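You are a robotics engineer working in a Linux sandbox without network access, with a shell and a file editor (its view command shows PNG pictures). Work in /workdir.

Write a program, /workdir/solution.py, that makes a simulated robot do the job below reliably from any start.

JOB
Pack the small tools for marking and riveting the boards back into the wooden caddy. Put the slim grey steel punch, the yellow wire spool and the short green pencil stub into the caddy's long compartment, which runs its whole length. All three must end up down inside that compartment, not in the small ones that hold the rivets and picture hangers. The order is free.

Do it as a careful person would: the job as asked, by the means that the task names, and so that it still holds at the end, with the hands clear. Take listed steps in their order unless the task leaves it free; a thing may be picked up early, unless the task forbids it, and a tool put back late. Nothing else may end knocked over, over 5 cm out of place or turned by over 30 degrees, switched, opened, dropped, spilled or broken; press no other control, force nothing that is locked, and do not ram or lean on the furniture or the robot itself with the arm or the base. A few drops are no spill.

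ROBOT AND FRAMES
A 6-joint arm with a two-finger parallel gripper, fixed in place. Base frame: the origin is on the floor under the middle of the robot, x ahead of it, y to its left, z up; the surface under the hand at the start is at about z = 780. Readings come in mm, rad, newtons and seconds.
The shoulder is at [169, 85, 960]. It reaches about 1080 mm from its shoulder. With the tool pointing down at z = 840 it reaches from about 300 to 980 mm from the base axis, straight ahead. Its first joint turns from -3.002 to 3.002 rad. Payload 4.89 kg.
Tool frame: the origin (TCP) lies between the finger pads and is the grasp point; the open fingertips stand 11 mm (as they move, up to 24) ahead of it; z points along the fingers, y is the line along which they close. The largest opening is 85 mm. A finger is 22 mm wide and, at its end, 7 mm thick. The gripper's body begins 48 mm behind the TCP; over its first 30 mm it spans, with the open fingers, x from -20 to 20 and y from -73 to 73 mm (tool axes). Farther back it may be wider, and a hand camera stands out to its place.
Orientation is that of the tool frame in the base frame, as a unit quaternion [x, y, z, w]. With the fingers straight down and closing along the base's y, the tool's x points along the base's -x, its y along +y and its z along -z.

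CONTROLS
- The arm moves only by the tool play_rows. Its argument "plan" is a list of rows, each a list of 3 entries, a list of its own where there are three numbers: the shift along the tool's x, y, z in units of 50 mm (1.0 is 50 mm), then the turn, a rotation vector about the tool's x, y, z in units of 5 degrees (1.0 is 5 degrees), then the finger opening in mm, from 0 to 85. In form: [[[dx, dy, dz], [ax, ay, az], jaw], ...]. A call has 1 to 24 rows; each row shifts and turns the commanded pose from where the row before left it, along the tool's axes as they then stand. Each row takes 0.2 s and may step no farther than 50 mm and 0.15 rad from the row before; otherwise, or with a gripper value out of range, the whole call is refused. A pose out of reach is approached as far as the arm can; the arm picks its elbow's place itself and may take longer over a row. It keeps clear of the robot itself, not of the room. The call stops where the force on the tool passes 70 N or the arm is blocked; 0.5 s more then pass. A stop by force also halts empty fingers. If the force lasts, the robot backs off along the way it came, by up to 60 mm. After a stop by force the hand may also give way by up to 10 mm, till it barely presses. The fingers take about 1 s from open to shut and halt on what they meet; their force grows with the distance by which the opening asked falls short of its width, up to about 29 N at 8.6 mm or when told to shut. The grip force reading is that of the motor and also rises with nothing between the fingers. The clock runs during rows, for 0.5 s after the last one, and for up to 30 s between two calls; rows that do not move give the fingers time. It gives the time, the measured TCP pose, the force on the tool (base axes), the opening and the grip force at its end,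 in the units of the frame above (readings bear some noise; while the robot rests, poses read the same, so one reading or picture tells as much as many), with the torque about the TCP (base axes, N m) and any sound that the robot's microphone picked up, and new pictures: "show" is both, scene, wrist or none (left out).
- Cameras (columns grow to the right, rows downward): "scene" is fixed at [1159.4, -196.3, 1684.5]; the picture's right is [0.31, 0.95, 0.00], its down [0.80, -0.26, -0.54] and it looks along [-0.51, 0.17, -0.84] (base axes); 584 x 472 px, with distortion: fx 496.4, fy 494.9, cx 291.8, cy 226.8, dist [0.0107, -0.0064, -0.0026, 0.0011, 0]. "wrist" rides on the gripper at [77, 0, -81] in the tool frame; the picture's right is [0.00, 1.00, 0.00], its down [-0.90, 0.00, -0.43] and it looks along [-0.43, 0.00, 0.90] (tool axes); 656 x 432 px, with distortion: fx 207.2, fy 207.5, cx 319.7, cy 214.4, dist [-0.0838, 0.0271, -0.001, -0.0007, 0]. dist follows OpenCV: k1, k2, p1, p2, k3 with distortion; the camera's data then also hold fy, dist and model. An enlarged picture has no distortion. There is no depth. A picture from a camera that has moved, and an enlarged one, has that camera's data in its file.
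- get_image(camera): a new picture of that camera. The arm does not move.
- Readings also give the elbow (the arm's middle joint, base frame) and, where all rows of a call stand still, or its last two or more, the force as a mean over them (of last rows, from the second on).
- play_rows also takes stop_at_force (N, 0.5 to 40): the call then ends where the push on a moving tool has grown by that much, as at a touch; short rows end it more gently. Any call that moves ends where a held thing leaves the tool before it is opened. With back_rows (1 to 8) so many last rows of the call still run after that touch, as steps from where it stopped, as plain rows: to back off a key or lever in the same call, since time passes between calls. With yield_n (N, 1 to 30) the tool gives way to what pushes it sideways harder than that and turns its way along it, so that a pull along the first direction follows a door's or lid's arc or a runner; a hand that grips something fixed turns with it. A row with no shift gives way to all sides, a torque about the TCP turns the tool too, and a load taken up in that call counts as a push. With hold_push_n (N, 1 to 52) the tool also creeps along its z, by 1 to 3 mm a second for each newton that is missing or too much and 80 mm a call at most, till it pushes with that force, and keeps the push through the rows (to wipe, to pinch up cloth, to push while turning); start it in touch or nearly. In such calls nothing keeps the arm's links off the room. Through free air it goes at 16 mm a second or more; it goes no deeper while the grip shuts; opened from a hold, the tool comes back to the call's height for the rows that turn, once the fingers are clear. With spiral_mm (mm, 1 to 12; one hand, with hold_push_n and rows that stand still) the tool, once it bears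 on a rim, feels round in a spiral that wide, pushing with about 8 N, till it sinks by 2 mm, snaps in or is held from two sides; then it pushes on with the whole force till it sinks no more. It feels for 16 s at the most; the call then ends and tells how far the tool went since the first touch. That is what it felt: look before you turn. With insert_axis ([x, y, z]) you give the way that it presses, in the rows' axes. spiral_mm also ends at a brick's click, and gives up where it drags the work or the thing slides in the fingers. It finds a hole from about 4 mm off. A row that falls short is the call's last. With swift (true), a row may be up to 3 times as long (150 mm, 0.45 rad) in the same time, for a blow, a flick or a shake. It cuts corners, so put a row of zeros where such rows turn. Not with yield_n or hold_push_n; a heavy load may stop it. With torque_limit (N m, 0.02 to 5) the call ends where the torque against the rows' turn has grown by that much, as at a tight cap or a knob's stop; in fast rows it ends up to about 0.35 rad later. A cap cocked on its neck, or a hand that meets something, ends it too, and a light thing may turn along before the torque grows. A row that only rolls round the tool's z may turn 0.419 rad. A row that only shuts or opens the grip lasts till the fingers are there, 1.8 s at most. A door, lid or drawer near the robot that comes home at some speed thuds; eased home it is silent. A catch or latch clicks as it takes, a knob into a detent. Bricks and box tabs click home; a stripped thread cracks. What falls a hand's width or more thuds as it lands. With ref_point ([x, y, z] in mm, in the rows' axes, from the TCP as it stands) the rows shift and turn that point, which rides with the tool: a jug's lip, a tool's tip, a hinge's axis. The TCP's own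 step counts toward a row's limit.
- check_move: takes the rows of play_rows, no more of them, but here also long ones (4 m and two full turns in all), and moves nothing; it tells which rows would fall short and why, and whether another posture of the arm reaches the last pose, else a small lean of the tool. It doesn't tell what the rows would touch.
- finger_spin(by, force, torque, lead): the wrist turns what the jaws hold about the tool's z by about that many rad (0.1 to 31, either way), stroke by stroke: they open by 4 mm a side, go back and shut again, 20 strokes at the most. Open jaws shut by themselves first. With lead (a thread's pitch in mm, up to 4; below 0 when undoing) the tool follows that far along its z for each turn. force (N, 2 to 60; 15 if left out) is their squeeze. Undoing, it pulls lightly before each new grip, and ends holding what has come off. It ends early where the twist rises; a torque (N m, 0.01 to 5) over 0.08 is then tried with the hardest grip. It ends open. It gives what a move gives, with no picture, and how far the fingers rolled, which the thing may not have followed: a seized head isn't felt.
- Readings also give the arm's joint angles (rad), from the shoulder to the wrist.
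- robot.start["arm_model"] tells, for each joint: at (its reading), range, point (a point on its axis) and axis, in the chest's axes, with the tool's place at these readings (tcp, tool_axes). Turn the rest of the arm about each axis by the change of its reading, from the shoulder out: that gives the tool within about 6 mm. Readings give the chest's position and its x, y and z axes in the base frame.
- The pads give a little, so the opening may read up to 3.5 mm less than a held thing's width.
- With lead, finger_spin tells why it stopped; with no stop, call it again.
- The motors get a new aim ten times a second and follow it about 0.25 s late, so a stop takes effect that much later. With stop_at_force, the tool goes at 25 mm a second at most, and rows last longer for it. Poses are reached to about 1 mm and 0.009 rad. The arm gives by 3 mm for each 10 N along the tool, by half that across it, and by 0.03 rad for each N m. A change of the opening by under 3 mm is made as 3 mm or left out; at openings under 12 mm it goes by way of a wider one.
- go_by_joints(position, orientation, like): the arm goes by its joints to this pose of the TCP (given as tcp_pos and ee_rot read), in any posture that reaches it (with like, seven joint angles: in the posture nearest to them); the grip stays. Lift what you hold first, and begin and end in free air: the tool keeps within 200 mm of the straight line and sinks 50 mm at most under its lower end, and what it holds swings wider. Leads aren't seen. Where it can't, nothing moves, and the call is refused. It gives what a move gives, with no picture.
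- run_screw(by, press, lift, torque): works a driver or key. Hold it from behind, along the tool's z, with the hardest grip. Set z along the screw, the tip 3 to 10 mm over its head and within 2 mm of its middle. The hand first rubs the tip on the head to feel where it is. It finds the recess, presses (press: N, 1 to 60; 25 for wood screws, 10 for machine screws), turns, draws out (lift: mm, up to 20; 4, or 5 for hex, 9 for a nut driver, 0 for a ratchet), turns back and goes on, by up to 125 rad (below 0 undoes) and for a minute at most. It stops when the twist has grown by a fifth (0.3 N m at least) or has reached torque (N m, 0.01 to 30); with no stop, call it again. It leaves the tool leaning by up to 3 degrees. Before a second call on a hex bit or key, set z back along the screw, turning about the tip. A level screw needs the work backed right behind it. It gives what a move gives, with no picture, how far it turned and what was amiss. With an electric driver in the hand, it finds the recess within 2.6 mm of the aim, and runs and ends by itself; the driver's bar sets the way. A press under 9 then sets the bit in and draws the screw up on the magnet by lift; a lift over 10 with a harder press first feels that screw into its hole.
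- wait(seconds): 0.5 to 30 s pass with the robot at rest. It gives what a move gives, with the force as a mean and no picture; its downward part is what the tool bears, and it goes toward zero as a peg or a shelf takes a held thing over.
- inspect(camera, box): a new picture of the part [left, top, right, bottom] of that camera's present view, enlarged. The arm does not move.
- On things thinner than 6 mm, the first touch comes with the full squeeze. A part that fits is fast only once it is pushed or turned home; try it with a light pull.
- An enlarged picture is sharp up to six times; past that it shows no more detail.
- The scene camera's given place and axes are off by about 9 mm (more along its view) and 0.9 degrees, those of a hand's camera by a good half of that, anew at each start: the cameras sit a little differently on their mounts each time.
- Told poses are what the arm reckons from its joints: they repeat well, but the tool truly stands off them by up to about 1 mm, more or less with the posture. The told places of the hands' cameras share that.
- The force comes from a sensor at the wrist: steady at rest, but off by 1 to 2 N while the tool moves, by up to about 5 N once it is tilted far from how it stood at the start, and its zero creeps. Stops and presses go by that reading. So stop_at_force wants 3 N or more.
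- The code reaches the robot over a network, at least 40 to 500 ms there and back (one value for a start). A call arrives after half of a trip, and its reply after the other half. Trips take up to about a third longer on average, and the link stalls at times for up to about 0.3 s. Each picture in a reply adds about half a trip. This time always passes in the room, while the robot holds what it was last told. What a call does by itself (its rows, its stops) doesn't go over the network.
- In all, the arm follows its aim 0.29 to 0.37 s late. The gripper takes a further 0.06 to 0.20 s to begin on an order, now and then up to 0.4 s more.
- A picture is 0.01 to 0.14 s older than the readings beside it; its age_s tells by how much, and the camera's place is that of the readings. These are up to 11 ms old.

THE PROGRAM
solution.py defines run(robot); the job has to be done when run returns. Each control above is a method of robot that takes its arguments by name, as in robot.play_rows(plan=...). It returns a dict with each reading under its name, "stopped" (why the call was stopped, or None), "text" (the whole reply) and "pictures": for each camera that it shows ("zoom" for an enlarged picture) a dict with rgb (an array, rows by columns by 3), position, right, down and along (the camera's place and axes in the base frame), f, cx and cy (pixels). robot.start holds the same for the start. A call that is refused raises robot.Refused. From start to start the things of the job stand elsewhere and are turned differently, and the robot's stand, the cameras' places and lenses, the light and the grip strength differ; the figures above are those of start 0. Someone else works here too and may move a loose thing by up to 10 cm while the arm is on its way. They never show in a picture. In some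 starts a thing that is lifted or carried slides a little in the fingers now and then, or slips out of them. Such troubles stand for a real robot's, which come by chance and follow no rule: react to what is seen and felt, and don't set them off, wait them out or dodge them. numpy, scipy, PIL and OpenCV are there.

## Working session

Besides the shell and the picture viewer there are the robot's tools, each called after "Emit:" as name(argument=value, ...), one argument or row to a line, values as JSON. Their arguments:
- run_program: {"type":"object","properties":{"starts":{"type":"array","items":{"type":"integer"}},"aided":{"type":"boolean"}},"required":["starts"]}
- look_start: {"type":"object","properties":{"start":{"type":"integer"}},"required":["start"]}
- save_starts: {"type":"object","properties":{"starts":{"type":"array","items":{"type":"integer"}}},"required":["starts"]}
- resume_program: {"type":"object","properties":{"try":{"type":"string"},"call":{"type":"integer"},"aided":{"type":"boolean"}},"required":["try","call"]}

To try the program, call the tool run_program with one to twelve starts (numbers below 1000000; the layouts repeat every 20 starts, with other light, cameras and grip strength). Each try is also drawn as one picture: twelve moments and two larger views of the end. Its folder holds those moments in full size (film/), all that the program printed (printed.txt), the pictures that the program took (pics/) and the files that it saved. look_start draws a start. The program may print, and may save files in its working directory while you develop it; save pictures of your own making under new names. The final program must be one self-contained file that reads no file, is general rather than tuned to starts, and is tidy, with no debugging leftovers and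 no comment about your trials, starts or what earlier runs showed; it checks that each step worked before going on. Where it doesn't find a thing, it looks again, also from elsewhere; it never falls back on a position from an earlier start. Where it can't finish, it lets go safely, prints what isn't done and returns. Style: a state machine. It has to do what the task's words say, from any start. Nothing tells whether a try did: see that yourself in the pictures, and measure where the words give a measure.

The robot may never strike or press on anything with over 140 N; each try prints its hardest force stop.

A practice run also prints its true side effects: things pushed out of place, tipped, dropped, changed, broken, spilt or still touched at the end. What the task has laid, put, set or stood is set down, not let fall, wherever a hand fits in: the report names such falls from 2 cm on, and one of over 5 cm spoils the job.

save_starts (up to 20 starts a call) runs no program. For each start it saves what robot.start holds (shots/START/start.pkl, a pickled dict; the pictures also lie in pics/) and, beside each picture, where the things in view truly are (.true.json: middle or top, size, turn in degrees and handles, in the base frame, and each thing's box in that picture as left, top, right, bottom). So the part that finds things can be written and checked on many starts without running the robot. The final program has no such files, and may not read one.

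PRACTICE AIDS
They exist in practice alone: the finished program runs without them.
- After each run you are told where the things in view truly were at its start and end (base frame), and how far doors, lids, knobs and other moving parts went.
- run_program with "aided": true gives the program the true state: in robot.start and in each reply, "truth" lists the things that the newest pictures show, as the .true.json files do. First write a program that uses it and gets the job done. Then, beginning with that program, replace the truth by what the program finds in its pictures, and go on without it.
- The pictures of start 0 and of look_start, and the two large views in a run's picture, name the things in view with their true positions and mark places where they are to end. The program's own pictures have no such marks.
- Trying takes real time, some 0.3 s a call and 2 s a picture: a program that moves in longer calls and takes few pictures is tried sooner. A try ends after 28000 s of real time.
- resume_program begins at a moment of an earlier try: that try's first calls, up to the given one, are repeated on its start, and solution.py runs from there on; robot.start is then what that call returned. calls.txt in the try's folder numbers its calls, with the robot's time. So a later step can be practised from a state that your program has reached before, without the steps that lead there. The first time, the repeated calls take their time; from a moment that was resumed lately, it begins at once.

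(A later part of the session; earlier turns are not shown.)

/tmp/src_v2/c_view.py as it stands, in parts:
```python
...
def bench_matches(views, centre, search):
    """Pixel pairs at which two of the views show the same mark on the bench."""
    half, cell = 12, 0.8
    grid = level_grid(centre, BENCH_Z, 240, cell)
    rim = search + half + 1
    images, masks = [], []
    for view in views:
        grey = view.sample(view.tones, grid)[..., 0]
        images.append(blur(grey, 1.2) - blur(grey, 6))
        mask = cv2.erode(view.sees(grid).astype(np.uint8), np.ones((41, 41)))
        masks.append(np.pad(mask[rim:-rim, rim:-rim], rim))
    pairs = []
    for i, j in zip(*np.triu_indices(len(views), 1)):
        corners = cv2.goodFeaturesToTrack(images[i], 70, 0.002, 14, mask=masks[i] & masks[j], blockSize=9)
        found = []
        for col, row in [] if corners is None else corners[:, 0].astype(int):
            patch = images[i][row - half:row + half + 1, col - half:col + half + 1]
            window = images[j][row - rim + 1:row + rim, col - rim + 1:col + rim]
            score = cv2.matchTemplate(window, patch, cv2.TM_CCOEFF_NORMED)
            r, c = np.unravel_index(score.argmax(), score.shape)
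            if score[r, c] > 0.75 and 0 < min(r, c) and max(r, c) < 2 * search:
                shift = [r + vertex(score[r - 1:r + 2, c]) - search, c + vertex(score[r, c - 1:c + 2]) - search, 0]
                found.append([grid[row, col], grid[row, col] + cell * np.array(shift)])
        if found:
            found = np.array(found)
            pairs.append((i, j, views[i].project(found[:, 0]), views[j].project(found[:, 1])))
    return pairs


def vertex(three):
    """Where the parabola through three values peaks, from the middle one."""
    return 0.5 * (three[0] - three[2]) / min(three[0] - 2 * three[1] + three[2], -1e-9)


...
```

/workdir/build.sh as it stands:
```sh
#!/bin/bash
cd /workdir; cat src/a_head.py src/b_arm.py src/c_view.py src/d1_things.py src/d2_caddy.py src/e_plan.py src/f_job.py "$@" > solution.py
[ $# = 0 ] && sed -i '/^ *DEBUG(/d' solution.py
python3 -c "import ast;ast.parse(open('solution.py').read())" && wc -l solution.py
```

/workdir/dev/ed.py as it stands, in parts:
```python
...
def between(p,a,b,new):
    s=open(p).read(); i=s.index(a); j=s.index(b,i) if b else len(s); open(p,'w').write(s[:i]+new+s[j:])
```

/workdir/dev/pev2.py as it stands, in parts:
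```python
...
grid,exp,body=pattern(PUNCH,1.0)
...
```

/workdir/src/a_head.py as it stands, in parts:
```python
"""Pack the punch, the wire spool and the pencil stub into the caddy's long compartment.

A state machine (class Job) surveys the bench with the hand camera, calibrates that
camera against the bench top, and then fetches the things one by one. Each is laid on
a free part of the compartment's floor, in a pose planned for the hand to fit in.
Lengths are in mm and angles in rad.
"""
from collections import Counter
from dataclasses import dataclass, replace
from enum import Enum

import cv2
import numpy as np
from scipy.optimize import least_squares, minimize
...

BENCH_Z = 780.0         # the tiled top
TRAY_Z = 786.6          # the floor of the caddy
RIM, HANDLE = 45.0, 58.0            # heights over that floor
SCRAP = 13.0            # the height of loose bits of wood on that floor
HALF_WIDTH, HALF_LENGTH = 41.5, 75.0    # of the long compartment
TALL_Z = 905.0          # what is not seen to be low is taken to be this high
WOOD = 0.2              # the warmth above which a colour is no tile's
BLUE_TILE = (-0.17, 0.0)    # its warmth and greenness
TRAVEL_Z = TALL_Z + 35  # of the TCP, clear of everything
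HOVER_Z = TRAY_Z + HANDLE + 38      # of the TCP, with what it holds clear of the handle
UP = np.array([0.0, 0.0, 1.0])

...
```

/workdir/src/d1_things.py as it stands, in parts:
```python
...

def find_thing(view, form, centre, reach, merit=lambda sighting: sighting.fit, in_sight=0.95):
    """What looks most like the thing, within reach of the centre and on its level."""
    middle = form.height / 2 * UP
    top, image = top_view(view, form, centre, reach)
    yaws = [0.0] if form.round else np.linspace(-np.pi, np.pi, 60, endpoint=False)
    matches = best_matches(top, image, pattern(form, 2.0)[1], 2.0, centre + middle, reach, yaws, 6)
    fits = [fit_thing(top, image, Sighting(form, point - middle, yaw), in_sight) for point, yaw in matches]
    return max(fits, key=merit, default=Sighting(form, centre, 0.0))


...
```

```bash
cd /workdir && python3 - <<'E'
import sys; sys.path.insert(0,'dev'); from ed import *
p='src/a_head.py'
between(p,'"""Pack the punch','from collections','''"""Pack the punch, the wire spool and the pencil stub into the caddy's long compartment.

A state machine (class Job) surveys the bench with the hand camera, calibrates that
camera against the bench top, and then fetches the things one by one. Each is laid on
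a free part of the compartment's floor, in a pose planned for the hand to fit in.

    SURVEY -> INSPECT -> CHOOSE -> APPROACH -> DESCEND -> GRIP -> CARRY -> LOWER -> INSPECT ...

CHOOSE leads to FINISH once all three are seen in the compartment. A thing or a caddy that
is not where it was leads to SEARCH or FIND_CADDY, a stop or a slip to RECOVER.
Lengths are in mm and angles in rad.
"""
''')
between(p,'BENCH_Z = ','UP = ','''BENCH_Z = 780.0                         # the tiled top
TRAY_Z = 786.6                          # the floor of the caddy
RIM, HANDLE = 45.0, 58.0                # heights over that floor
SCRAP = 13.0                            # the height of loose bits of wood on that floor
HALF_WIDTH, HALF_LENGTH = 41.5, 75.0    # of the long compartment
TALL_Z = 905.0                          # what is not seen to be low is taken to be this high
TRAVEL_Z = TALL_Z + 35                  # of the TCP, clear of everything
HOVER_Z = TRAY_Z + HANDLE + 38          # of the TCP, with what it holds clear of the handle
WOOD = 0.2                              # the warmth above which a colour is no tile's
BLUE_TILE = (-0.17, 0.0)                # a blue tile's warmth and greenness
''')
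sub('src/c_view.py','''                shift = [r + vertex(score[r - 1:r + 2, c]) - search, c + vertex(score[r, c - 1:c + 2]) - search, 0]
                found.append([grid[row, col], grid[row, col] + cell * np.array(shift)])''','''                peak = np.array([r + vertex(score[r - 1:r + 2, c]), c + vertex(score[r, c - 1:c + 2])])
                found.append([grid[row, col], grid[row, col] + cell * np.r_[peak - search, 0]])''')
sub('src/d1_things.py','''merit=lambda sighting: sighting.fit, in_sight=0.95):
    return max((''','''merit=lambda sighting: sighting.fit, in_sight=0.95):
    """The same for a thing that may lie in more than one way."""
    return max((''')
E
./build.sh; md5sum solution.py; cp solution.py /tmp/solution_v3.py
```

```text
1213 solution.py
2bb8e1f2a89745d3faa1934f1ea841c5  solution.py
```

Emit:
run_program(
  starts=[306,309,315,316,317,318,319],
)

```text
start 306: the program ran to its end; ended at 248 s after 101 calls; force stops 0; side effects: none; picture: runs/018_start306/film.png
truly, at the start (base frame, mm): nail punch middle [588.0, 343.0, 785.0], turned 17.0 degrees; caddy tool compartment top [849.0, -216.0, 787.0], turned -66.0 degrees; wire spool middle [632.0, -22.0, 788.0], turned -52.0 degrees; pencil stub middle [581.0, -100.0, 783.0], turned -90.0 degrees; screwdriver middle [819.0, -10.0, 789.0], turned -31.0 degrees; wooden caddy middle [830.0, -173.0, 812.0], turned -66.0 degrees; picture hanger middle [835.0, -122.0, 792.0], turned -125.0 degrees; picture hanger ring middle [839.0, -124.0, 794.0], turned to 5.9 degrees (shut 0.0, open 100.0)
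truly, at the end (base frame, mm): nail punch middle [831.0, -227.0, 792.0], turned 63.0 degrees; caddy tool compartment top [849.0, -216.0, 787.0], turned -65.0 degrees; wire spool middle [887.0, -208.0, 795.0], turned -47.0 degrees; pencil stub middle [817.0, -225.0, 791.0], turned 153.0 degrees; wooden caddy middle [830.0, -173.0, 812.0], turned -65.0 degrees; picture hanger ring middle [854.0, -122.0, 801.0], turned to 29.6 degrees (shut 0.0, open 100.0); picture hanger middle [854.0, -130.0, 796.0], turned -106.0 degrees; picture hanger middle [850.0, -136.0, 794.0], turned 161.0 degrees; picture hanger middle [854.0, -122.0, 796.0], turned 166.0 degrees; picture hanger ring middle [856.0, -107.0, 800.0], turned to 26.6 degrees (shut 0.0, open 100.0); picture hanger ring middle [839.0, -124.0, 794.0], turned to 6.0 degrees (shut 0.0, open 100.0); picture hanger ring middle [848.0, -131.0, 794.0], turned to -7.6 degrees (shut 0.0, open 100.0); picture hanger ring middle [853.0, -110.0, 797.0], turned to 19.0 degrees (shut 0.0, open 100.0); split rivet middle [772.0, -148.0, 794.0], turned 147.0 degrees; picture hanger middle [835.0, -122.0, 792.0], turned -125.0 degrees; picture hanger middle [856.0, -122.0, 793.0], turned 156.0 degrees
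truly, parts that move: picture hanger ring turns from 0 (shut) to 100 (open) degrees: 5.9 at the start, -2.9 to 10.3 on the way, 10.3 at the end; picture hanger ring turns from 0 (shut) to 100 (open) degrees: 29.5 at the start, 29.5 to 29.6 on the way, 29.6 at the end; picture hanger ring turns from 0 (shut) to 100 (open) degrees: 26.7 at the start, 26.7 to 26.7 on the way, 26.7 at the end; picture hanger ring turns from 0 (shut) to 100 (open) degrees: 5.9 at the start, 5.9 to 6 on the way, 6 at the end; picture hanger ring turns from 0 (shut) to 100 (open) degrees: 26.6 at the start, 26.6 to 26.6 on the way, 26.6 at the end; picture hanger ring turns from 0 (shut) to 100 (open) degrees: -7.6 at the start, -7.6 to -7.6 on the way, -7.6 at the end; picture hanger ring turns from 0 (shut) to 100 (open) degrees: -6.9 at the start, -6.9 to -6.6 on the way, -6.6 at the end; picture hanger ring turns from 0 (shut) to 100 (open) degrees: -2.9 at the start, -2.9 to -2.9 on the way, -2.9 at the end
Done: the punch, the spool and the pencil are in the long compartment.

start 309: the program ran to its end; ended at 247 s after 114 calls; force stops 0; side effects: none; picture: runs/018_start309/film.png
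truly, at the start (base frame, mm): nail punch middle [630.0, 339.0, 785.0], turned -176.0 degrees; caddy tool compartment top [899.0, -216.0, 787.0], turned -66.0 degrees; wire spool middle [615.0, -44.0, 788.0], turned 58.0 degrees; pencil stub middle [631.0, -100.0, 783.0], turned -90.0 degrees; hammer middle [663.0, 155.0, 792.0], turned -171.0 degrees; picture hanger ring middle [721.0, 243.0, 781.0], turned to -2.9 degrees (shut 0.0, open 100.0); picture hanger middle [713.0, 257.0, 781.0], turned -150.0 degrees; screwdriver middle [869.0, -10.0, 789.0], turned -31.0 degrees
truly, at the end (base frame, mm): nail punch middle [875.0, -228.0, 792.0], turned 64.0 degrees; caddy tool compartment top [899.0, -216.0, 787.0], turned -66.0 degrees; wire spool middle [935.0, -209.0, 795.0], turned 31.0 degrees; pencil stub middle [865.0, -224.0, 791.0], turned 155.0 degrees; wooden caddy middle [880.0, -173.0, 812.0], turned -66.0 degrees; picture hanger ring middle [904.0, -123.0, 801.0], turned to 29.5 degrees (shut 0.0, open 100.0); picture hanger middle [904.0, -130.0, 796.0], turned -106.0 degrees; picture hanger middle [900.0, -136.0, 794.0], turned 161.0 degrees; picture hanger middle [904.0, -122.0, 796.0], turned 166.0 degrees; picture hanger ring middle [906.0, -107.0, 800.0], turned to 26.7 degrees (shut 0.0, open 100.0); picture hanger ring middle [889.0, -125.0, 794.0], turned to 6.0 degrees (shut 0.0, open 100.0); picture hanger ring middle [898.0, -132.0, 794.0], turned to -7.5 degrees (shut 0.0, open 100.0); picture hanger ring middle [903.0, -110.0, 797.0], turned to 19.0 degrees (shut 0.0, open 100.0); split rivet middle [822.0, -148.0, 794.0], turned 147.0 degrees; picture hanger middle [885.0, -122.0, 792.0], turned -125.0 degrees; picture hanger middle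 [906.0, -123.0, 793.0], turned 156.0 degrees
truly, parts that move: picture hanger ring turns from 0 (shut) to 100 (open) degrees: -2.9 at the start, -2.9 to 29.5 on the way, 10.3 at the end; picture hanger ring turns from 0 (shut) to 100 (open) degrees: -2.9 at the start, -2.9 to -2.9 on the way, -2.9 at the end; picture hanger ring turns from 0 (shut) to 100 (open) degrees: 26.7 at the start, 26.6 to 26.7 on the way, 26.7 at the end; picture hanger ring turns from 0 (shut) to 100 (open) degrees: 5.9 at the start, 5.9 to 5.9 on the way, 5.9 at the end; picture hanger ring turns from 0 (shut) to 100 (open) degrees: 29.5 at the start, 29.5 to 29.6 on the way, 29.5 at the end; picture hanger ring turns from 0 (shut) to 100 (open) degrees: -7.6 at the start, -7.6 to -7.5 on the way, -7.5 at the end; picture hanger ring turns from 0 (shut) to 100 (open) degrees: 18.8 at the start, 18.8 to 18.8 on the way, 18.8 at the end; picture hanger ring turns from 0 (shut) to 100 (open) degrees: 19 at the start, 19 to 19 on the way, 19 at the end
Done: the punch, the spool and the pencil are in the long compartment.

start 315: the program ran to its end; ended at 242 s after 101 calls; force stops 0; side effects: none; picture: runs/018_start315/film.png
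truly, at the start (base frame, mm): nail punch middle [572.0, 363.0, 785.0], turned 38.0 degrees; caddy tool compartment top [849.0, -216.0, 787.0], turned -66.0 degrees; wire spool middle [600.0, 20.0, 788.0], turned 40.0 degrees; pencil stub middle [581.0, -100.0, 783.0], turned -90.0 degrees; blank board middle [652.0, -539.0, 873.0], turned -94.0 degrees; blank board middle [671.0, -541.0, 885.0], turned -93.0 degrees; blank board middle [672.0, -542.0, 882.0], turned -93.0 degrees; punched board middle [690.0, -537.0, 894.0], turned -95.0 degrees; punched board middle [689.0, -540.0, 897.0], turned -97.0 degrees; blank board middle [674.0, -543.0, 879.0], turned -92.0 degrees; punched board middle [684.0, -541.0, 888.0], turned -93.0 degrees; punched board middle [695.0, -539.0, 891.0], turned -95.0 degrees; blank board middle [674.0, -548.0, 855.0], turned -92.0 degrees; blank board middle [678.0, -548.0, 852.0], turned -91.0 degrees; blank board middle [677.0, -547.0, 849.0], turned -92.0 degrees; blank board middle [681.0, -547.0, 846.0], turned -92.0 degrees
truly, at the end (base frame, mm): nail punch middle [839.0, -241.0, 792.0], turned 6.0 degrees; caddy tool compartment top [849.0, -216.0, 787.0], turned -66.0 degrees; wire spool middle [882.0, -202.0, 795.0], turned 125.0 degrees; pencil stub middle [820.0, -214.0, 791.0], turned 130.0 degrees; wooden caddy middle [830.0, -173.0, 812.0], turned -66.0 degrees; picture hanger ring middle [854.0, -122.0, 801.0], turned to 29.3 degrees (shut 0.0, open 100.0); picture hanger middle [850.0, -136.0, 794.0], turned 162.0 degrees; picture hanger middle [854.0, -130.0, 796.0], turned -106.0 degrees; picture hanger middle [854.0, -122.0, 796.0], turned 167.0 degrees; picture hanger ring middle [856.0, -107.0, 800.0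], turned to 26.8 degrees (shut 0.0, open 100.0); picture hanger ring middle [839.0, -124.0, 794.0], turned to 5.9 degrees (shut 0.0, open 100.0); picture hanger ring middle [848.0, -131.0, 794.0], turned to -7.5 degrees (shut 0.0, open 100.0); picture hanger ring middle [853.0, -109.0, 797.0], turned to 19.0 degrees (shut 0.0, open 100.0); split rivet middle [772.0, -147.0, 794.0], turned 147.0 degrees; picture hanger middle [835.0, -122.0, 792.0], turned -125.0 degrees; picture hanger middle [856.0, -122.0, 793.0], turned 156.0 degrees
truly, parts that move: picture hanger ring turns from 0 (shut) to 100 (open) degrees: 29.5 at the start, 29.3 to 29.5 on the way, 29.3 at the end; picture hanger ring turns from 0 (shut) to 100 (open) degrees: 26.7 at the start, 26.7 to 26.7 on the way, 26.7 at the end; picture hanger ring turns from 0 (shut) to 100 (open) degrees: 5.9 at the start, 5.9 to 5.9 on the way, 5.9 at the end; picture hanger ring turns from 0 (shut) to 100 (open) degrees: 26.6 at the start, 26.6 to 26.6 on the way, 26.6 at the end; picture hanger ring turns from 0 (shut) to 100 (open) degrees: -7.6 at the start, -7.6 to -7.5 on the way, -7.5 at the end; picture hanger ring turns from 0 (shut) to 100 (open) degrees: -2.9 at the start, -2.9 to 10.3 on the way, 10.3 at the end; picture hanger ring turns from 0 (shut) to 100 (open) degrees: -2.9 at the start, -2.9 to -2.9 on the way, -2.9 at the end; phone wake key slides from 0 (shut) to 1 (open) mm: -0 at the start, -0 to -0 on the way, -0 at the end
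Done: the punch, the spool and the pencil are in the long compartment.

start 316: the program ran to its end; ended at 221 s after 101 calls; force stops 0; side effects: none; picture: runs/018_start316/film.png
truly, at the start (base frame, mm): nail punch middle [683.0, 416.0, 785.0], turned 68.0 degrees; caddy tool compartment top [899.0, -216.0, 787.0], turned -66.0 degrees; wire spool middle [691.0, 22.0, 788.0], turned -77.0 degrees; pencil stub middle [631.0, -100.0, 783.0], turned -90.0 degrees; hammer middle [663.0, 155.0, 792.0], turned -171.0 degrees; screwdriver middle [869.0, -10.0, 789.0], turned -31.0 degrees; picture hanger middle [713.0, 257.0, 781.0], turned -150.0 degrees; wooden caddy middle [880.0, -173.0, 812.0], turned -66.0 degrees; picture hanger middle [900.0, -97.0, 793.0], turned 147.0 degrees; picture hanger ring middle [906.0, -107.0, 800.0], turned to 26.7 degrees (shut 0.0, open 100.0); picture hanger middle [919.0, -110.0, 798.0], turned -90.0 degrees
truly, at the end (base frame, mm): nail punch middle [879.0, -229.0, 792.0], turned 63.0 degrees; caddy tool compartment top [899.0, -216.0, 787.0], turned -65.0 degrees; wire spool middle [936.0, -209.0, 795.0], turned -93.0 degrees; pencil stub middle [863.0, -223.0, 791.0], turned -24.0 degrees; wooden caddy middle [881.0, -173.0, 812.0], turned -65.0 degrees; picture hanger ring middle [904.0, -122.0, 801.0], turned to 29.1 degrees (shut 0.0, open 100.0); picture hanger middle [900.0, -136.0, 794.0], turned 162.0 degrees; picture hanger middle [904.0, -129.0, 796.0], turned -106.0 degrees; picture hanger middle [904.0, -122.0, 796.0], turned 167.0 degrees; picture hanger ring middle [906.0, -107.0, 800.0], turned to 26.9 degrees (shut 0.0, open 100.0); picture hanger ring middle [889.0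, -124.0, 794.0], turned to 5.9 degrees (shut 0.0, open 100.0); picture hanger ring middle [898.0, -131.0, 793.0], turned to -7.5 degrees (shut 0.0, open 100.0); picture hanger ring middle [903.0, -109.0, 797.0], turned to 19.0 degrees (shut 0.0, open 100.0); split rivet middle [823.0, -147.0, 794.0], turned 147.0 degrees; picture hanger middle [885.0, -121.0, 792.0], turned -125.0 degrees; picture hanger middle [906.0, -122.0, 793.0], turned 156.0 degrees
truly, parts that move: picture hanger ring turns from 0 (shut) to 100 (open) degrees: 26.7 at the start, -2.9 to 29.5 on the way, 26.8 at the end; picture hanger ring turns from 0 (shut) to 100 (open) degrees: 26.7 at the start, 26.7 to 26.7 on the way, 26.7 at the end; picture hanger ring turns from 0 (shut) to 100 (open) degrees: -2.9 at the start, -2.9 to -2.9 on the way, -2.9 at the end; picture hanger ring turns from 0 (shut) to 100 (open) degrees: 29.5 at the start, 29.5 to 29.6 on the way, 29.6 at the end; phone wake key slides from 0 (shut) to 1 (open) mm: -0 at the start, -0 to -0 on the way, -0 at the end; picture hanger ring turns from 0 (shut) to 100 (open) degrees: 5.9 at the start, 5.9 to 5.9 on the way, 5.9 at the end; picture hanger ring turns from 0 (shut) to 100 (open) degrees: -7.6 at the start, -7.6 to -7.5 on the way, -7.5 at the end; picture hanger ring turns from 0 (shut) to 100 (open) degrees: 18.8 at the start, 18.8 to 18.8 on the way, 18.8 at the end
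Done: the punch, the spool and the pencil are in the long compartment.

start 317: the program ran to its end; ended at 264 s after 116 calls; force stops 0; side effects: none; picture: runs/018_start317/film.png
truly, at the start (base frame, mm): nail punch middle [572.0, 387.0, 785.0], turned -135.0 degrees; caddy tool compartment top [747.0, -192.0, 787.0], turned 87.0 degrees; wire spool middle [551.0, -21.0, 788.0], turned 96.0 degrees; pencil stub middle [581.0, -150.0, 783.0], turned -90.0 degrees; hammer middle [613.0, 105.0, 792.0], turned -171.0 degrees; screwdriver middle [819.0, -60.0, 789.0], turned -31.0 degrees; picture hanger middle [663.0, 207.0, 781.0], turned -150.0 degrees; wood offcut middle [744.0, -193.0, 793.0], turned 75.0 degrees
truly, at the end (base frame, mm): nail punch middle [773.0, -195.0, 792.0], turned -142.0 degrees; caddy tool compartment top [747.0, -192.0, 787.0], turned 87.0 degrees; wire spool middle [709.0, -182.0, 795.0], turned -82.0 degrees; pencil stub middle [795.0, -214.0, 790.0], turned 126.0 degrees; wooden caddy middle [743.0, -239.0, 812.0], turned 87.0 degrees; picture hanger ring middle [700.0, -273.0, 800.0], turned to 23.7 degrees (shut 0.0, open 100.0); picture hanger middle [710.0, -263.0, 794.0], turned -45.0 degrees; picture hanger middle [703.0, -266.0, 796.0], turned 45.0 degrees; picture hanger middle [699.0, -274.0, 796.0], turned -39.0 degrees; picture hanger ring middle [690.0, -286.0, 800.0], turned to 29.2 degrees (shut 0.0, open 100.0); picture hanger ring middle [714.0, -278.0, 793.0], turned to 5.2 degrees (shut 0.0, open 100.0); picture hanger ring middle [709.0, -268.0, 793.0], turned to -9.0 degrees (shut 0.0, open 100.0); picture hanger ring middle [694.0, -285.0, 797.0], turned to 19.5 degrees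 (shut 0.0, open 100.0); split rivet middle [783.0, -288.0, 793.0], turned -59.0 degrees; picture hanger middle [716.0, -282.0, 792.0], turned 27.0 degrees; picture hanger middle [697.0, -272.0, 793.0], turned -50.0 degrees
truly, parts that move: picture hanger ring turns from 0 (shut) to 100 (open) degrees: 29.9 at the start, 29.2 to 29.9 on the way, 29.2 at the end; picture hanger ring turns from 0 (shut) to 100 (open) degrees: 23.8 at the start, 23.7 to 23.8 on the way, 23.7 at the end; picture hanger ring turns from 0 (shut) to 100 (open) degrees: 19.5 at the start, 19.5 to 19.6 on the way, 19.5 at the end; picture hanger ring turns from 0 (shut) to 100 (open) degrees: 28.5 at the start, 28.2 to 28.5 on the way, 28.2 at the end; picture hanger ring turns from 0 (shut) to 100 (open) degrees: -6.1 at the start, -6.1 to -6.1 on the way, -6.1 at the end; picture hanger ring turns from 0 (shut) to 100 (open) degrees: 0.5 at the start, 0.5 to 0.5 on the way, 0.5 at the end; picture hanger ring turns from 0 (shut) to 100 (open) degrees: -8.9 at the start, -9 to -8.9 on the way, -9 at the end; picture hanger ring turns from 0 (shut) to 100 (open) degrees: -2.9 at the start, -2.9 to -2.9 on the way, -2.9 at the end
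The step 'carry' was interrupted: stopped in row 8: the held thing left the tool; the commanded pose is now the measured one
Done: the punch, the spool and the pencil are in the long compartment.

start 318: the program ran to its end; ended at 252 s after 103 calls; force stops 0; side effects: none; picture: runs/018_start318/film.png
truly, at the start (base frame, mm): nail punch middle [665.0, 338.0, 785.0], turned -87.0 degrees; caddy tool compartment top [849.0, -216.0, 787.0], turned -66.0 degrees; wire spool middle [541.0, -9.0, 788.0], turned -12.0 degrees; pencil stub middle [581.0, -100.0, 783.0], turned -90.0 degrees; picture hanger middle [663.0, 257.0, 781.0], turned -150.0 degrees; hammer middle [613.0, 155.0, 792.0], turned -171.0 degrees
truly, at the end (base frame, mm): nail punch middle [821.0, -229.0, 792.0], turned 65.0 degrees; caddy tool compartment top [849.0, -216.0, 787.0], turned -66.0 degrees; wire spool middle [886.0, -209.0, 795.0], turned -32.0 degrees; pencil stub middle [800.0, -217.0, 791.0], turned -25.0 degrees; wooden caddy middle [830.0, -173.0, 812.0], turned -66.0 degrees; picture hanger ring middle [854.0, -122.0, 801.0], turned to 29.3 degrees (shut 0.0, open 100.0); picture hanger middle [850.0, -136.0, 794.0], turned 162.0 degrees; picture hanger middle [854.0, -130.0, 796.0], turned -106.0 degrees; picture hanger middle [854.0, -122.0, 796.0], turned 166.0 degrees; picture hanger ring middle [856.0, -107.0, 800.0], turned to 26.8 degrees (shut 0.0, open 100.0); picture hanger ring middle [839.0, -125.0, 794.0], turned to 6.1 degrees (shut 0.0, open 100.0); picture hanger ring middle [848.0, -132.0, 794.0], turned to -7.5 degrees (shut 0.0, open 100.0); picture hanger ring middle [853.0, -110.0, 797.0], turned to 19.0 degrees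 (shut 0.0, open 100.0); split rivet middle [772.0, -148.0, 794.0], turned 147.0 degrees; picture hanger middle [835.0, -122.0, 792.0], turned -125.0 degrees; picture hanger middle [856.0, -122.0, 793.0], turned 156.0 degrees
truly, parts that move: picture hanger ring turns from 0 (shut) to 100 (open) degrees: -2.9 at the start, -2.9 to -2.9 on the way, -2.9 at the end; picture hanger ring turns from 0 (shut) to 100 (open) degrees: -2.9 at the start, -2.9 to -2.9 on the way, -2.9 at the end; picture hanger ring turns from 0 (shut) to 100 (open) degrees: 26.7 at the start, 26.7 to 26.8 on the way, 26.8 at the end; picture hanger ring turns from 0 (shut) to 100 (open) degrees: 29.5 at the start, 29.3 to 29.5 on the way, 29.3 at the end; picture hanger ring turns from 0 (shut) to 100 (open) degrees: -7.6 at the start, -7.6 to -7.5 on the way, -7.5 at the end; picture hanger ring turns from 0 (shut) to 100 (open) degrees: 5.9 at the start, 5.9 to 5.9 on the way, 5.9 at the end; picture hanger ring turns from 0 (shut) to 100 (open) degrees: 26.6 at the start, 26.6 to 26.6 on the way, 26.6 at the end; picture hanger ring turns from 0 (shut) to 100 (open) degrees: 18.8 at the start, 18.8 to 18.8 on the way, 18.8 at the end
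Done: the punch, the spool and the pencil are in the long compartment.

start 319: the program ran to its end; ended at 226 s after 101 calls; force stops 0; side effects: none; picture: runs/018_start319/film.png
truly, at the start (base frame, mm): nail punch middle [691.0, 485.0, 785.0], turned -92.0 degrees; caddy tool compartment top [849.0, -216.0, 787.0], turned -66.0 degrees; wire spool middle [651.0, 11.0, 788.0], turned -173.0 degrees; pencil stub middle [581.0, -100.0, 783.0], turned -90.0 degrees; screwdriver middle [819.0, -10.0, 789.0], turned -31.0 degrees; wooden caddy middle [830.0, -173.0, 812.0], turned -66.0 degrees; picture hanger middle [835.0, -122.0, 792.0], turned -125.0 degrees; picture hanger ring middle [856.0, -107.0, 800.0], turned to 26.7 degrees (shut 0.0, open 100.0); picture hanger middle [850.0, -97.0, 793.0], turned 147.0 degrees; hammer middle [613.0, 155.0, 792.0], turned -171.0 degrees; picture hanger middle [869.0, -110.0, 798.0], turned -90.0 degrees; wood offcut middle [851.0, -214.0, 793.0], turned -78.0 degrees
truly, at the end (base frame, mm): nail punch middle [821.0, -230.0, 792.0], turned -116.0 degrees; caddy tool compartment top [849.0, -216.0, 787.0], turned -66.0 degrees; wire spool middle [884.0, -209.0, 795.0], turned 168.0 degrees; pencil stub middle [812.0, -223.0, 791.0], turned 154.0 degrees; wooden caddy middle [830.0, -173.0, 812.0], turned -66.0 degrees; picture hanger ring middle [854.0, -122.0, 801.0], turned to 29.5 degrees (shut 0.0, open 100.0); picture hanger middle [854.0, -130.0, 796.0], turned -106.0 degrees; picture hanger middle [850.0, -136.0, 794.0], turned 161.0 degrees; picture hanger ring middle [856.0, -107.0, 800.0], turned to 26.6 degrees (shut 0.0, open 100.0); picture hanger middle [854.0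, -122.0, 796.0], turned 166.0 degrees; picture hanger ring middle [839.0, -124.0, 794.0], turned to 6.0 degrees (shut 0.0, open 100.0); picture hanger ring middle [848.0, -131.0, 794.0], turned to -7.5 degrees (shut 0.0, open 100.0); picture hanger ring middle [853.0, -109.0, 797.0], turned to 19.0 degrees (shut 0.0, open 100.0); split rivet middle [772.0, -148.0, 794.0], turned 147.0 degrees; picture hanger middle [835.0, -122.0, 792.0], turned -125.0 degrees; picture hanger middle [856.0, -122.0, 793.0], turned 156.0 degrees
truly, parts that move: picture hanger ring turns from 0 (shut) to 100 (open) degrees: 26.7 at the start, -2.9 to 26.7 on the way, 26.6 at the end; picture hanger ring turns from 0 (shut) to 100 (open) degrees: 29.5 at the start, 29.5 to 29.5 on the way, 29.5 at the end; picture hanger ring turns from 0 (shut) to 100 (open) degrees: 26.7 at the start, 26.7 to 26.7 on the way, 26.7 at the end; picture hanger ring turns from 0 (shut) to 100 (open) degrees: 5.9 at the start, 5.9 to 6 on the way, 6 at the end; picture hanger ring turns from 0 (shut) to 100 (open) degrees: 26.6 at the start, 26.6 to 26.6 on the way, 26.6 at the end; picture hanger ring turns from 0 (shut) to 100 (open) degrees: -7.6 at the start, -7.6 to -7.5 on the way, -7.5 at the end; picture hanger ring turns from 0 (shut) to 100 (open) degrees: -2.9 at the start, -2.9 to -2.9 on the way, -2.9 at the end; picture hanger ring turns from 0 (shut) to 100 (open) degrees: 18.8 at the start, 18.8 to 18.8 on the way, 18.8 at the end
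Done: the punch, the spool and the pencil are in the long compartment.
```

```bash
cd /workdir && md5sum solution.py && cat > dev/inside.py <<'E'
import numpy as np,sys
def check(name,c,yaw,things):
    a=np.radians(yaw); R=np.array([[np.cos(a),np.sin(a)],[-np.sin(a),np.cos(a)]]); o=[]
    for n,(x,y,z) in zip(('punch','spool','pencil'),things):
        u,v=R@(np.array([x,y])-c); o.append(f"{n} across {u:5.1f} along {v:5.1f} over floor {z-787:2d} {'in' if abs(u)<41.5 and abs(v)<75 and z<810 else 'OUT'}")
    print(name,' | '.join(o))
E
python3 - <<'E'
import sys; sys.path.insert(0,'/workdir/dev'); from inside import *
check(306,(849,-216),-65,[(831,-227,792),(887,-208,795),(817,-225,791)])
check(309,(899,-216),-66,[(875,-228,792),(935,-209,795),(865,-224,791)])
check(315,(849,-216),-66,[(839,-241,792),(882,-202,795),(820,-214,791)])
check(316,(899,-216),-65,[(879,-229,792),(936,-209,795),(863,-223,791)])
check(317,(747,-192),87,[(773,-195,792),(709,-182,795),(795,-214,790)])
check(318,(849,-216),-66,[(821,-229,792),(886,-209,795),(800,-217,791)])
check(319,(849,-216),-66,[(821,-230,792),(884,-209,795),(812,-223,791)])
E
```

```text
2bb8e1f2a89745d3faa1934f1ea841c5  solution.py
306 punch across   2.4 along -21.0 over floor  5 in | spool across   8.8 along  37.8 over floor  8 in | pencil across  -5.4 along -32.8 over floor  4 in
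309 punch across   1.2 along -26.8 over floor  5 in | spool across   8.2 along  35.7 over floor  8 in | pencil across  -6.5 along -34.3 over floor  4 in
315 punch across  18.8 along -19.3 over floor  5 in | spool across   0.6 along  35.8 over floor  8 in | pencil across -13.6 along -25.7 over floor  4 in
316 punch across   3.3 along -23.6 over floor  5 in | spool across   9.3 along  36.5 over floor  8 in | pencil across  -8.9 along -35.6 over floor  4 in
317 punch across  -1.6 along -26.1 over floor  5 in | spool across   8.0 along  38.5 over floor  8 in | pencil across -19.5 along -49.1 over floor  3 in
318 punch across   0.5 along -30.9 over floor  5 in | spool across   8.7 along  36.6 over floor  8 in | pencil across -19.0 along -45.2 over floor  4 in
319 punch across   1.4 along -31.3 over floor  5 in | spool across   7.8 along  34.8 over floor  8 in | pencil across  -8.7 along -36.6 over floor  4 in
```

View /workdir/runs/018_start317/film.png

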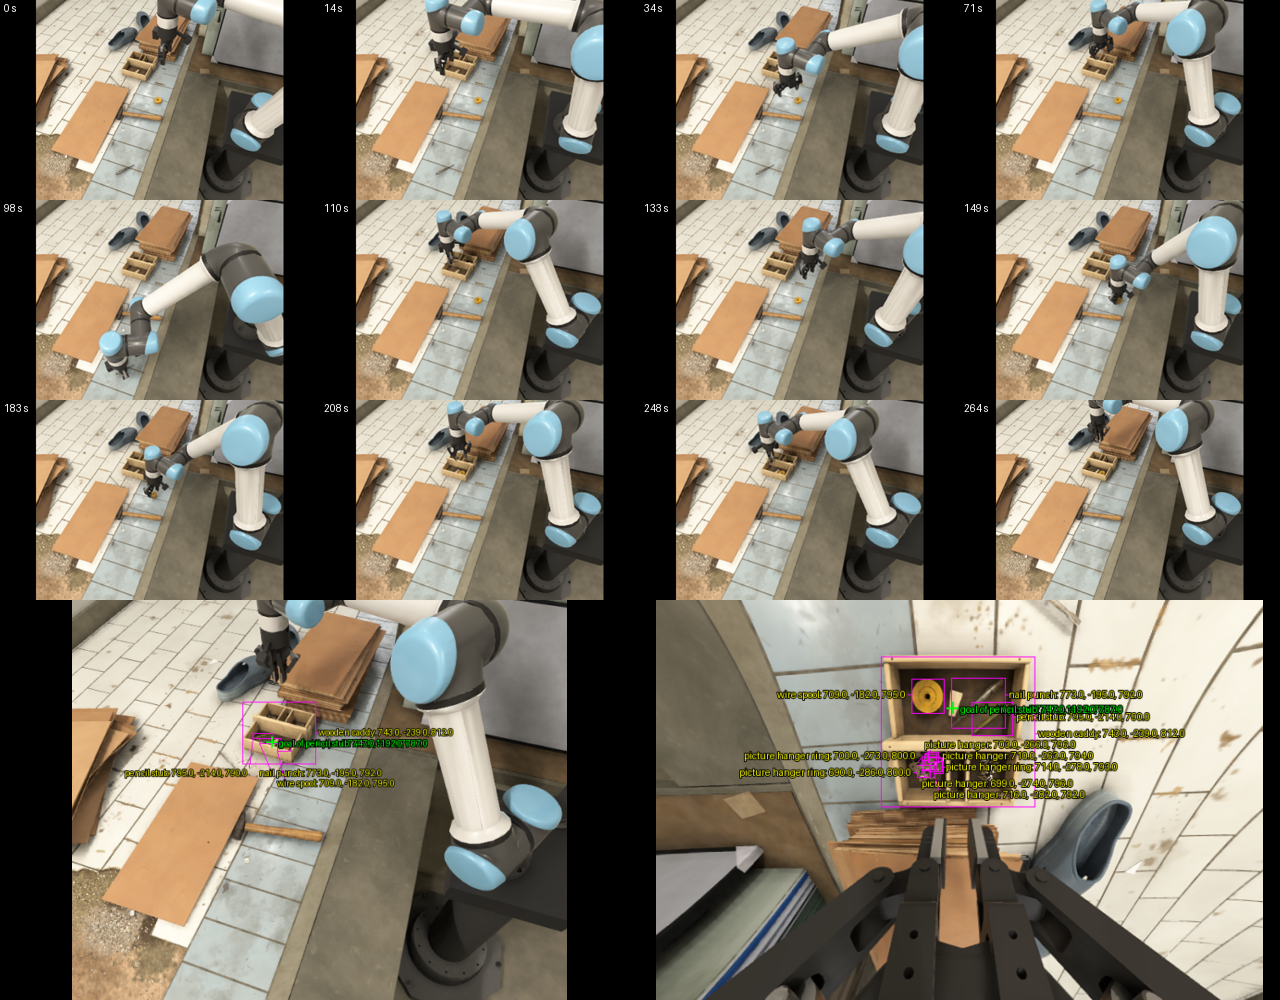

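Emit:
run_program(
  starts=[422,430,431,433,437],
)

```text
start 422: the program ran to its end; ended at 243 s after 110 calls; force stops 0; side effects: none; picture: runs/019_start422/film.png
truly, at the start (base frame, mm): nail punch middle [628.0, 483.0, 785.0], turned 84.0 degrees; caddy tool compartment top [899.0, -216.0, 787.0], turned -66.0 degrees; wire spool middle [685.0, -30.0, 788.0], turned 3.0 degrees; pencil stub middle [631.0, -100.0, 783.0], turned -90.0 degrees; hammer middle [663.0, 155.0, 792.0], turned -171.0 degrees; picture hanger middle [713.0, 257.0, 781.0], turned -150.0 degrees; screwdriver middle [869.0, -10.0, 789.0], turned -31.0 degrees
truly, at the end (base frame, mm): nail punch middle [888.0, -240.0, 792.0], turned 6.0 degrees; caddy tool compartment top [899.0, -216.0, 787.0], turned -66.0 degrees; wire spool middle [935.0, -199.0, 795.0], turned -4.0 degrees; pencil stub middle [866.0, -215.0, 791.0], turned 124.0 degrees; wooden caddy middle [880.0, -174.0, 812.0], turned -66.0 degrees; picture hanger ring middle [904.0, -123.0, 801.0], turned to 29.4 degrees (shut 0.0, open 100.0); picture hanger middle [900.0, -137.0, 794.0], turned 162.0 degrees; picture hanger middle [904.0, -130.0, 796.0], turned -106.0 degrees; picture hanger middle [904.0, -123.0, 796.0], turned 166.0 degrees; picture hanger ring middle [906.0, -108.0, 800.0], turned to 26.8 degrees (shut 0.0, open 100.0); picture hanger ring middle [889.0, -125.0, 794.0], turned to 6.0 degrees (shut 0.0, open 100.0); picture hanger ring middle [898.0, -132.0, 794.0], turned to -7.5 degrees (shut 0.0, open 100.0); picture hanger ring middle [903.0, -110.0, 797.0], turned to 19.0 degrees (shut 0.0, open 100.0); split rivet middle [822.0, -148.0, 794.0], turned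 147.0 degrees; picture hanger middle [885.0, -122.0, 792.0], turned -125.0 degrees; picture hanger middle [906.0, -123.0, 793.0], turned 156.0 degrees
truly, parts that move: picture hanger ring turns from 0 (shut) to 100 (open) degrees: -2.9 at the start, -2.9 to 29.5 on the way, 29.4 at the end; picture hanger ring turns from 0 (shut) to 100 (open) degrees: -2.9 at the start, -2.9 to -2.9 on the way, -2.9 at the end; picture hanger ring turns from 0 (shut) to 100 (open) degrees: 26.7 at the start, 26.7 to 26.8 on the way, 26.8 at the end; picture hanger ring turns from 0 (shut) to 100 (open) degrees: 29.5 at the start, 29.4 to 29.5 on the way, 29.4 at the end; phone wake key slides from 0 (shut) to 1 (open) mm: -0 at the start, -0 to -0 on the way, -0 at the end; picture hanger ring turns from 0 (shut) to 100 (open) degrees: 5.9 at the start, 5.9 to 5.9 on the way, 5.9 at the end; picture hanger ring turns from 0 (shut) to 100 (open) degrees: -7.6 at the start, -7.6 to -7.5 on the way, -7.5 at the end; picture hanger ring turns from 0 (shut) to 100 (open) degrees: 18.8 at the start, 18.8 to 18.8 on the way, 18.8 at the end
Done: the punch, the spool and the pencil are in the long compartment.

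start 430: the program ran to its end; ended at 230 s after 101 calls; force stops 0; side effects: none; picture: runs/019_start430/film.png
truly, at the start (base frame, mm): nail punch middle [679.0, 361.0, 785.0], turned -69.0 degrees; caddy tool compartment top [849.0, -216.0, 787.0], turned -66.0 degrees; wire spool middle [646.0, -8.0, 788.0], turned -105.0 degrees; pencil stub middle [581.0, -100.0, 783.0], turned -90.0 degrees
truly, at the end (base frame, mm): nail punch middle [838.0, -244.0, 792.0], turned 7.0 degrees; caddy tool compartment top [849.0, -216.0, 787.0], turned -66.0 degrees; wire spool middle [820.0, -215.0, 795.0], turned 19.0 degrees; pencil stub middle [881.0, -201.0, 791.0], turned -117.0 degrees; wooden caddy middle [830.0, -173.0, 812.0], turned -66.0 degrees; picture hanger ring middle [854.0, -122.0, 801.0], turned to 29.2 degrees (shut 0.0, open 100.0); picture hanger middle [850.0, -136.0, 794.0], turned 162.0 degrees; picture hanger middle [854.0, -130.0, 796.0], turned -106.0 degrees; picture hanger middle [854.0, -122.0, 796.0], turned 167.0 degrees; picture hanger ring middle [856.0, -107.0, 800.0], turned to 26.9 degrees (shut 0.0, open 100.0); picture hanger ring middle [839.0, -124.0, 794.0], turned to 6.1 degrees (shut 0.0, open 100.0); picture hanger ring middle [848.0, -132.0, 793.0], turned to -7.5 degrees (shut 0.0, open 100.0); picture hanger ring middle [853.0, -110.0, 797.0], turned to 19.0 degrees (shut 0.0, open 100.0); split rivet middle [772.0, -148.0, 794.0], turned 147.0 degrees; picture hanger middle [835.0, -122.0, 792.0], turned -125.0 degrees; picture hanger middle [856.0, -122.0, 793.0], turned 156.0 degrees
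truly, parts that move: picture hanger ring turns from 0 (shut) to 100 (open) degrees: 29.5 at the start, 29.2 to 29.6 on the way, 29.2 at the end; picture hanger ring turns from 0 (shut) to 100 (open) degrees: 26.7 at the start, 26.5 to 26.9 on the way, 26.9 at the end; picture hanger ring turns from 0 (shut) to 100 (open) degrees: 5.9 at the start, 5.9 to 5.9 on the way, 5.9 at the end; picture hanger ring turns from 0 (shut) to 100 (open) degrees: 26.6 at the start, 26.6 to 26.6 on the way, 26.6 at the end; picture hanger ring turns from 0 (shut) to 100 (open) degrees: -7.6 at the start, -7.6 to -7.5 on the way, -7.5 at the end; picture hanger ring turns from 0 (shut) to 100 (open) degrees: -2.9 at the start, -2.9 to 5.9 on the way, 5.9 at the end; picture hanger ring turns from 0 (shut) to 100 (open) degrees: -2.9 at the start, -2.9 to -2.9 on the way, -2.9 at the end; picture hanger ring turns from 0 (shut) to 100 (open) degrees: 18.8 at the start, 18.8 to 18.8 on the way, 18.8 at the end
Done: the punch, the spool and the pencil are in the long compartment.

start 431: the program ran to its end; ended at 218 s after 102 calls; force stops 0; side effects: none; picture: runs/019_start431/film.png
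truly, at the start (base frame, mm): nail punch middle [698.0, 373.0, 785.0], turned 99.0 degrees; caddy tool compartment top [849.0, -216.0, 787.0], turned -66.0 degrees; wire spool middle [560.0, -41.0, 788.0], turned -156.0 degrees; pencil stub middle [581.0, -100.0, 783.0], turned -90.0 degrees; hammer middle [613.0, 155.0, 792.0], turned -171.0 degrees; picture hanger middle [663.0, 257.0, 781.0], turned -150.0 degrees
truly, at the end (base frame, mm): nail punch middle [829.0, -225.0, 792.0], turned 64.0 degrees; caddy tool compartment top [849.0, -216.0, 787.0], turned -65.0 degrees; wire spool middle [883.0, -205.0, 795.0], turned -163.0 degrees; pencil stub middle [817.0, -231.0, 791.0], turned -24.0 degrees; wooden caddy middle [830.0, -173.0, 812.0], turned -65.0 degrees; picture hanger ring middle [854.0, -122.0, 801.0], turned to 29.1 degrees (shut 0.0, open 100.0); picture hanger middle [850.0, -136.0, 794.0], turned 162.0 degrees; picture hanger middle [854.0, -130.0, 796.0], turned -106.0 degrees; picture hanger middle [854.0, -122.0, 796.0], turned 167.0 degrees; picture hanger ring middle [856.0, -107.0, 800.0], turned to 27.1 degrees (shut 0.0, open 100.0); picture hanger ring middle [839.0, -124.0, 794.0], turned to 6.0 degrees (shut 0.0, open 100.0); picture hanger ring middle [848.0, -131.0, 793.0], turned to -7.5 degrees (shut 0.0, open 100.0); picture hanger ring middle [853.0, -109.0, 797.0], turned to 19.1 degrees (shut 0.0, open 100.0); split rivet middle [772.0, -148.0, 794.0], turned 147.0 degrees; picture hanger middle [835.0, -122.0, 792.0], turned -125.0 degrees; picture hanger middle [856.0, -122.0, 793.0], turned 156.0 degrees
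truly, parts that move: picture hanger ring turns from 0 (shut) to 100 (open) degrees: -2.9 at the start, -2.9 to 10.4 on the way, -2.9 at the end; picture hanger ring turns from 0 (shut) to 100 (open) degrees: 29.5 at the start, 29.1 to 29.5 on the way, 29.1 at the end; picture hanger ring turns from 0 (shut) to 100 (open) degrees: 26.7 at the start, 26.7 to 26.7 on the way, 26.7 at the end; picture hanger ring turns from 0 (shut) to 100 (open) degrees: -7.6 at the start, -7.6 to -7.5 on the way, -7.5 at the end; picture hanger ring turns from 0 (shut) to 100 (open) degrees: 5.9 at the start, 5.9 to 5.9 on the way, 5.9 at the end; picture hanger ring turns from 0 (shut) to 100 (open) degrees: 26.6 at the start, 26.6 to 26.6 on the way, 26.6 at the end; picture hanger ring turns from 0 (shut) to 100 (open) degrees: 18.8 at the start, 18.8 to 18.8 on the way, 18.8 at the end; picture hanger ring turns from 0 (shut) to 100 (open) degrees: -13.7 at the start, -13.7 to -13.7 on the way, -13.7 at the end
Done: the punch, the spool and the pencil are in the long compartment.

start 433: the program ran to its end; ended at 230 s after 101 calls; force stops 0; side effects: none; picture: runs/019_start433/film.png
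truly, at the start (base frame, mm): nail punch middle [625.0, 437.0, 785.0], turned -47.0 degrees; caddy tool compartment top [849.0, -216.0, 787.0], turned -66.0 degrees; wire spool middle [551.0, 260.0, 788.0], turned -7.0 degrees; pencil stub middle [581.0, -100.0, 783.0], turned -90.0 degrees; hammer middle [613.0, 155.0, 792.0], turned -171.0 degrees; picture hanger middle [663.0, 257.0, 781.0], turned -150.0 degrees; screwdriver middle [819.0, -10.0, 789.0], turned -31.0 degrees; work board middle [842.0, 235.0, 789.0], turned -89.0 degrees
truly, at the end (base frame, mm): nail punch middle [823.0, -223.0, 792.0], turned 61.0 degrees; caddy tool compartment top [849.0, -216.0, 787.0], turned -66.0 degrees; wire spool middle [886.0, -208.0, 795.0], turned -54.0 degrees; pencil stub middle [805.0, -219.0, 791.0], turned 152.0 degrees; wooden caddy middle [830.0, -173.0, 812.0], turned -66.0 degrees; picture hanger ring middle [854.0, -122.0, 801.0], turned to 29.3 degrees (shut 0.0, open 100.0); picture hanger middle [850.0, -136.0, 794.0], turned 162.0 degrees; picture hanger middle [854.0, -130.0, 796.0], turned -106.0 degrees; picture hanger middle [854.0, -122.0, 796.0], turned 166.0 degrees; picture hanger ring middle [856.0, -107.0, 800.0], turned to 26.8 degrees (shut 0.0, open 100.0); picture hanger ring middle [839.0, -125.0, 794.0], turned to 6.1 degrees (shut 0.0, open 100.0); picture hanger ring middle [848.0, -132.0, 793.0], turned to -7.5 degrees (shut 0.0, open 100.0); picture hanger ring middle [853.0, -110.0, 797.0], turned to 19.0 degrees (shut 0.0, open 100.0); split rivet middle [772.0, -148.0, 794.0], turned 147.0 degrees; picture hanger middle [835.0, -122.0, 792.0], turned -125.0 degrees; picture hanger middle [856.0, -122.0, 793.0], turned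 156.0 degrees
truly, parts that move: picture hanger ring turns from 0 (shut) to 100 (open) degrees: -2.9 at the start, -2.9 to 26.7 on the way, 26.7 at the end; picture hanger ring turns from 0 (shut) to 100 (open) degrees: -2.9 at the start, -2.9 to -2.9 on the way, -2.9 at the end; picture hanger ring turns from 0 (shut) to 100 (open) degrees: 26.7 at the start, 26.6 to 26.8 on the way, 26.8 at the end; picture hanger ring turns from 0 (shut) to 100 (open) degrees: 29.5 at the start, 29.3 to 29.5 on the way, 29.3 at the end; picture hanger ring turns from 0 (shut) to 100 (open) degrees: -7.6 at the start, -7.6 to -7.5 on the way, -7.5 at the end; picture hanger ring turns from 0 (shut) to 100 (open) degrees: 5.9 at the start, 5.9 to 5.9 on the way, 5.9 at the end; picture hanger ring turns from 0 (shut) to 100 (open) degrees: 26.6 at the start, 26.6 to 26.6 on the way, 26.6 at the end; phone wake key slides from 0 (shut) to 1 (open) mm: -0 at the start, -0 to -0 on the way, -0 at the end
Done: the punch, the spool and the pencil are in the long compartment.

start 437: the program ran to its end; ended at 281 s after 109 calls; force stops 0; side effects: none; picture: runs/019_start437/film.png
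truly, at the start (base frame, mm): nail punch middle [572.0, 387.0, 785.0], turned -135.0 degrees; caddy tool compartment top [747.0, -192.0, 787.0], turned 87.0 degrees; wire spool middle [551.0, -21.0, 788.0], turned 96.0 degrees; pencil stub middle [581.0, -150.0, 783.0], turned -90.0 degrees; hammer middle [613.0, 105.0, 792.0], turned -171.0 degrees; picture hanger middle [663.0, 207.0, 781.0], turned -150.0 degrees
truly, at the end (base frame, mm): nail punch middle [774.0, -197.0, 792.0], turned -142.0 degrees; caddy tool compartment top [747.0, -192.0, 787.0], turned 87.0 degrees; wire spool middle [711.0, -181.0, 795.0], turned -88.0 degrees; pencil stub middle [788.0, -202.0, 791.0], turned -48.0 degrees; wooden caddy middle [743.0, -239.0, 812.0], turned 87.0 degrees; picture hanger ring middle [700.0, -273.0, 800.0], turned to 22.7 degrees (shut 0.0, open 100.0); picture hanger middle [710.0, -262.0, 794.0], turned -45.0 degrees; picture hanger middle [703.0, -266.0, 796.0], turned 45.0 degrees; picture hanger middle [699.0, -273.0, 796.0], turned -39.0 degrees; picture hanger ring middle [690.0, -286.0, 800.0], turned to 29.0 degrees (shut 0.0, open 100.0); picture hanger ring middle [714.0, -278.0, 793.0], turned to 5.2 degrees (shut 0.0, open 100.0); picture hanger ring middle [694.0, -285.0, 797.0], turned to 19.5 degrees (shut 0.0, open 100.0); picture hanger ring middle [709.0, -267.0, 793.0], turned to -9.4 degrees (shut 0.0, open 100.0); split rivet middle [783.0, -288.0, 793.0], turned -59.0 degrees; picture hanger middle [716.0, -282.0, 792.0], turned 27.0 degrees; picture hanger middle [697.0, -272.0, 793.0], turned -50.0 degrees
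truly, parts that move: picture hanger ring turns from 0 (shut) to 100 (open) degrees: -2.9 at the start, -2.9 to 23.7 on the way, 23.6 at the end; picture hanger ring turns from 0 (shut) to 100 (open) degrees: -2.9 at the start, -2.9 to -2.9 on the way, -2.9 at the end; picture hanger ring turns from 0 (shut) to 100 (open) degrees: 23.7 at the start, 23.1 to 23.7 on the way, 23.1 at the end; picture hanger ring turns from 0 (shut) to 100 (open) degrees: 29.9 at the start, 29 to 29.9 on the way, 29 at the end; picture hanger ring turns from 0 (shut) to 100 (open) degrees: 19.5 at the start, 19.5 to 19.6 on the way, 19.5 at the end; picture hanger ring turns from 0 (shut) to 100 (open) degrees: 28.5 at the start, 28.1 to 28.5 on the way, 28.1 at the end; picture hanger ring turns from 0 (shut) to 100 (open) degrees: -13.9 at the start, -13.9 to -13.9 on the way, -13.9 at the end; picture hanger ring turns from 0 (shut) to 100 (open) degrees: -6 at the start, -6 to -6 on the way, -6 at the end
Done: the punch, the spool and the pencil are in the long compartment.
```

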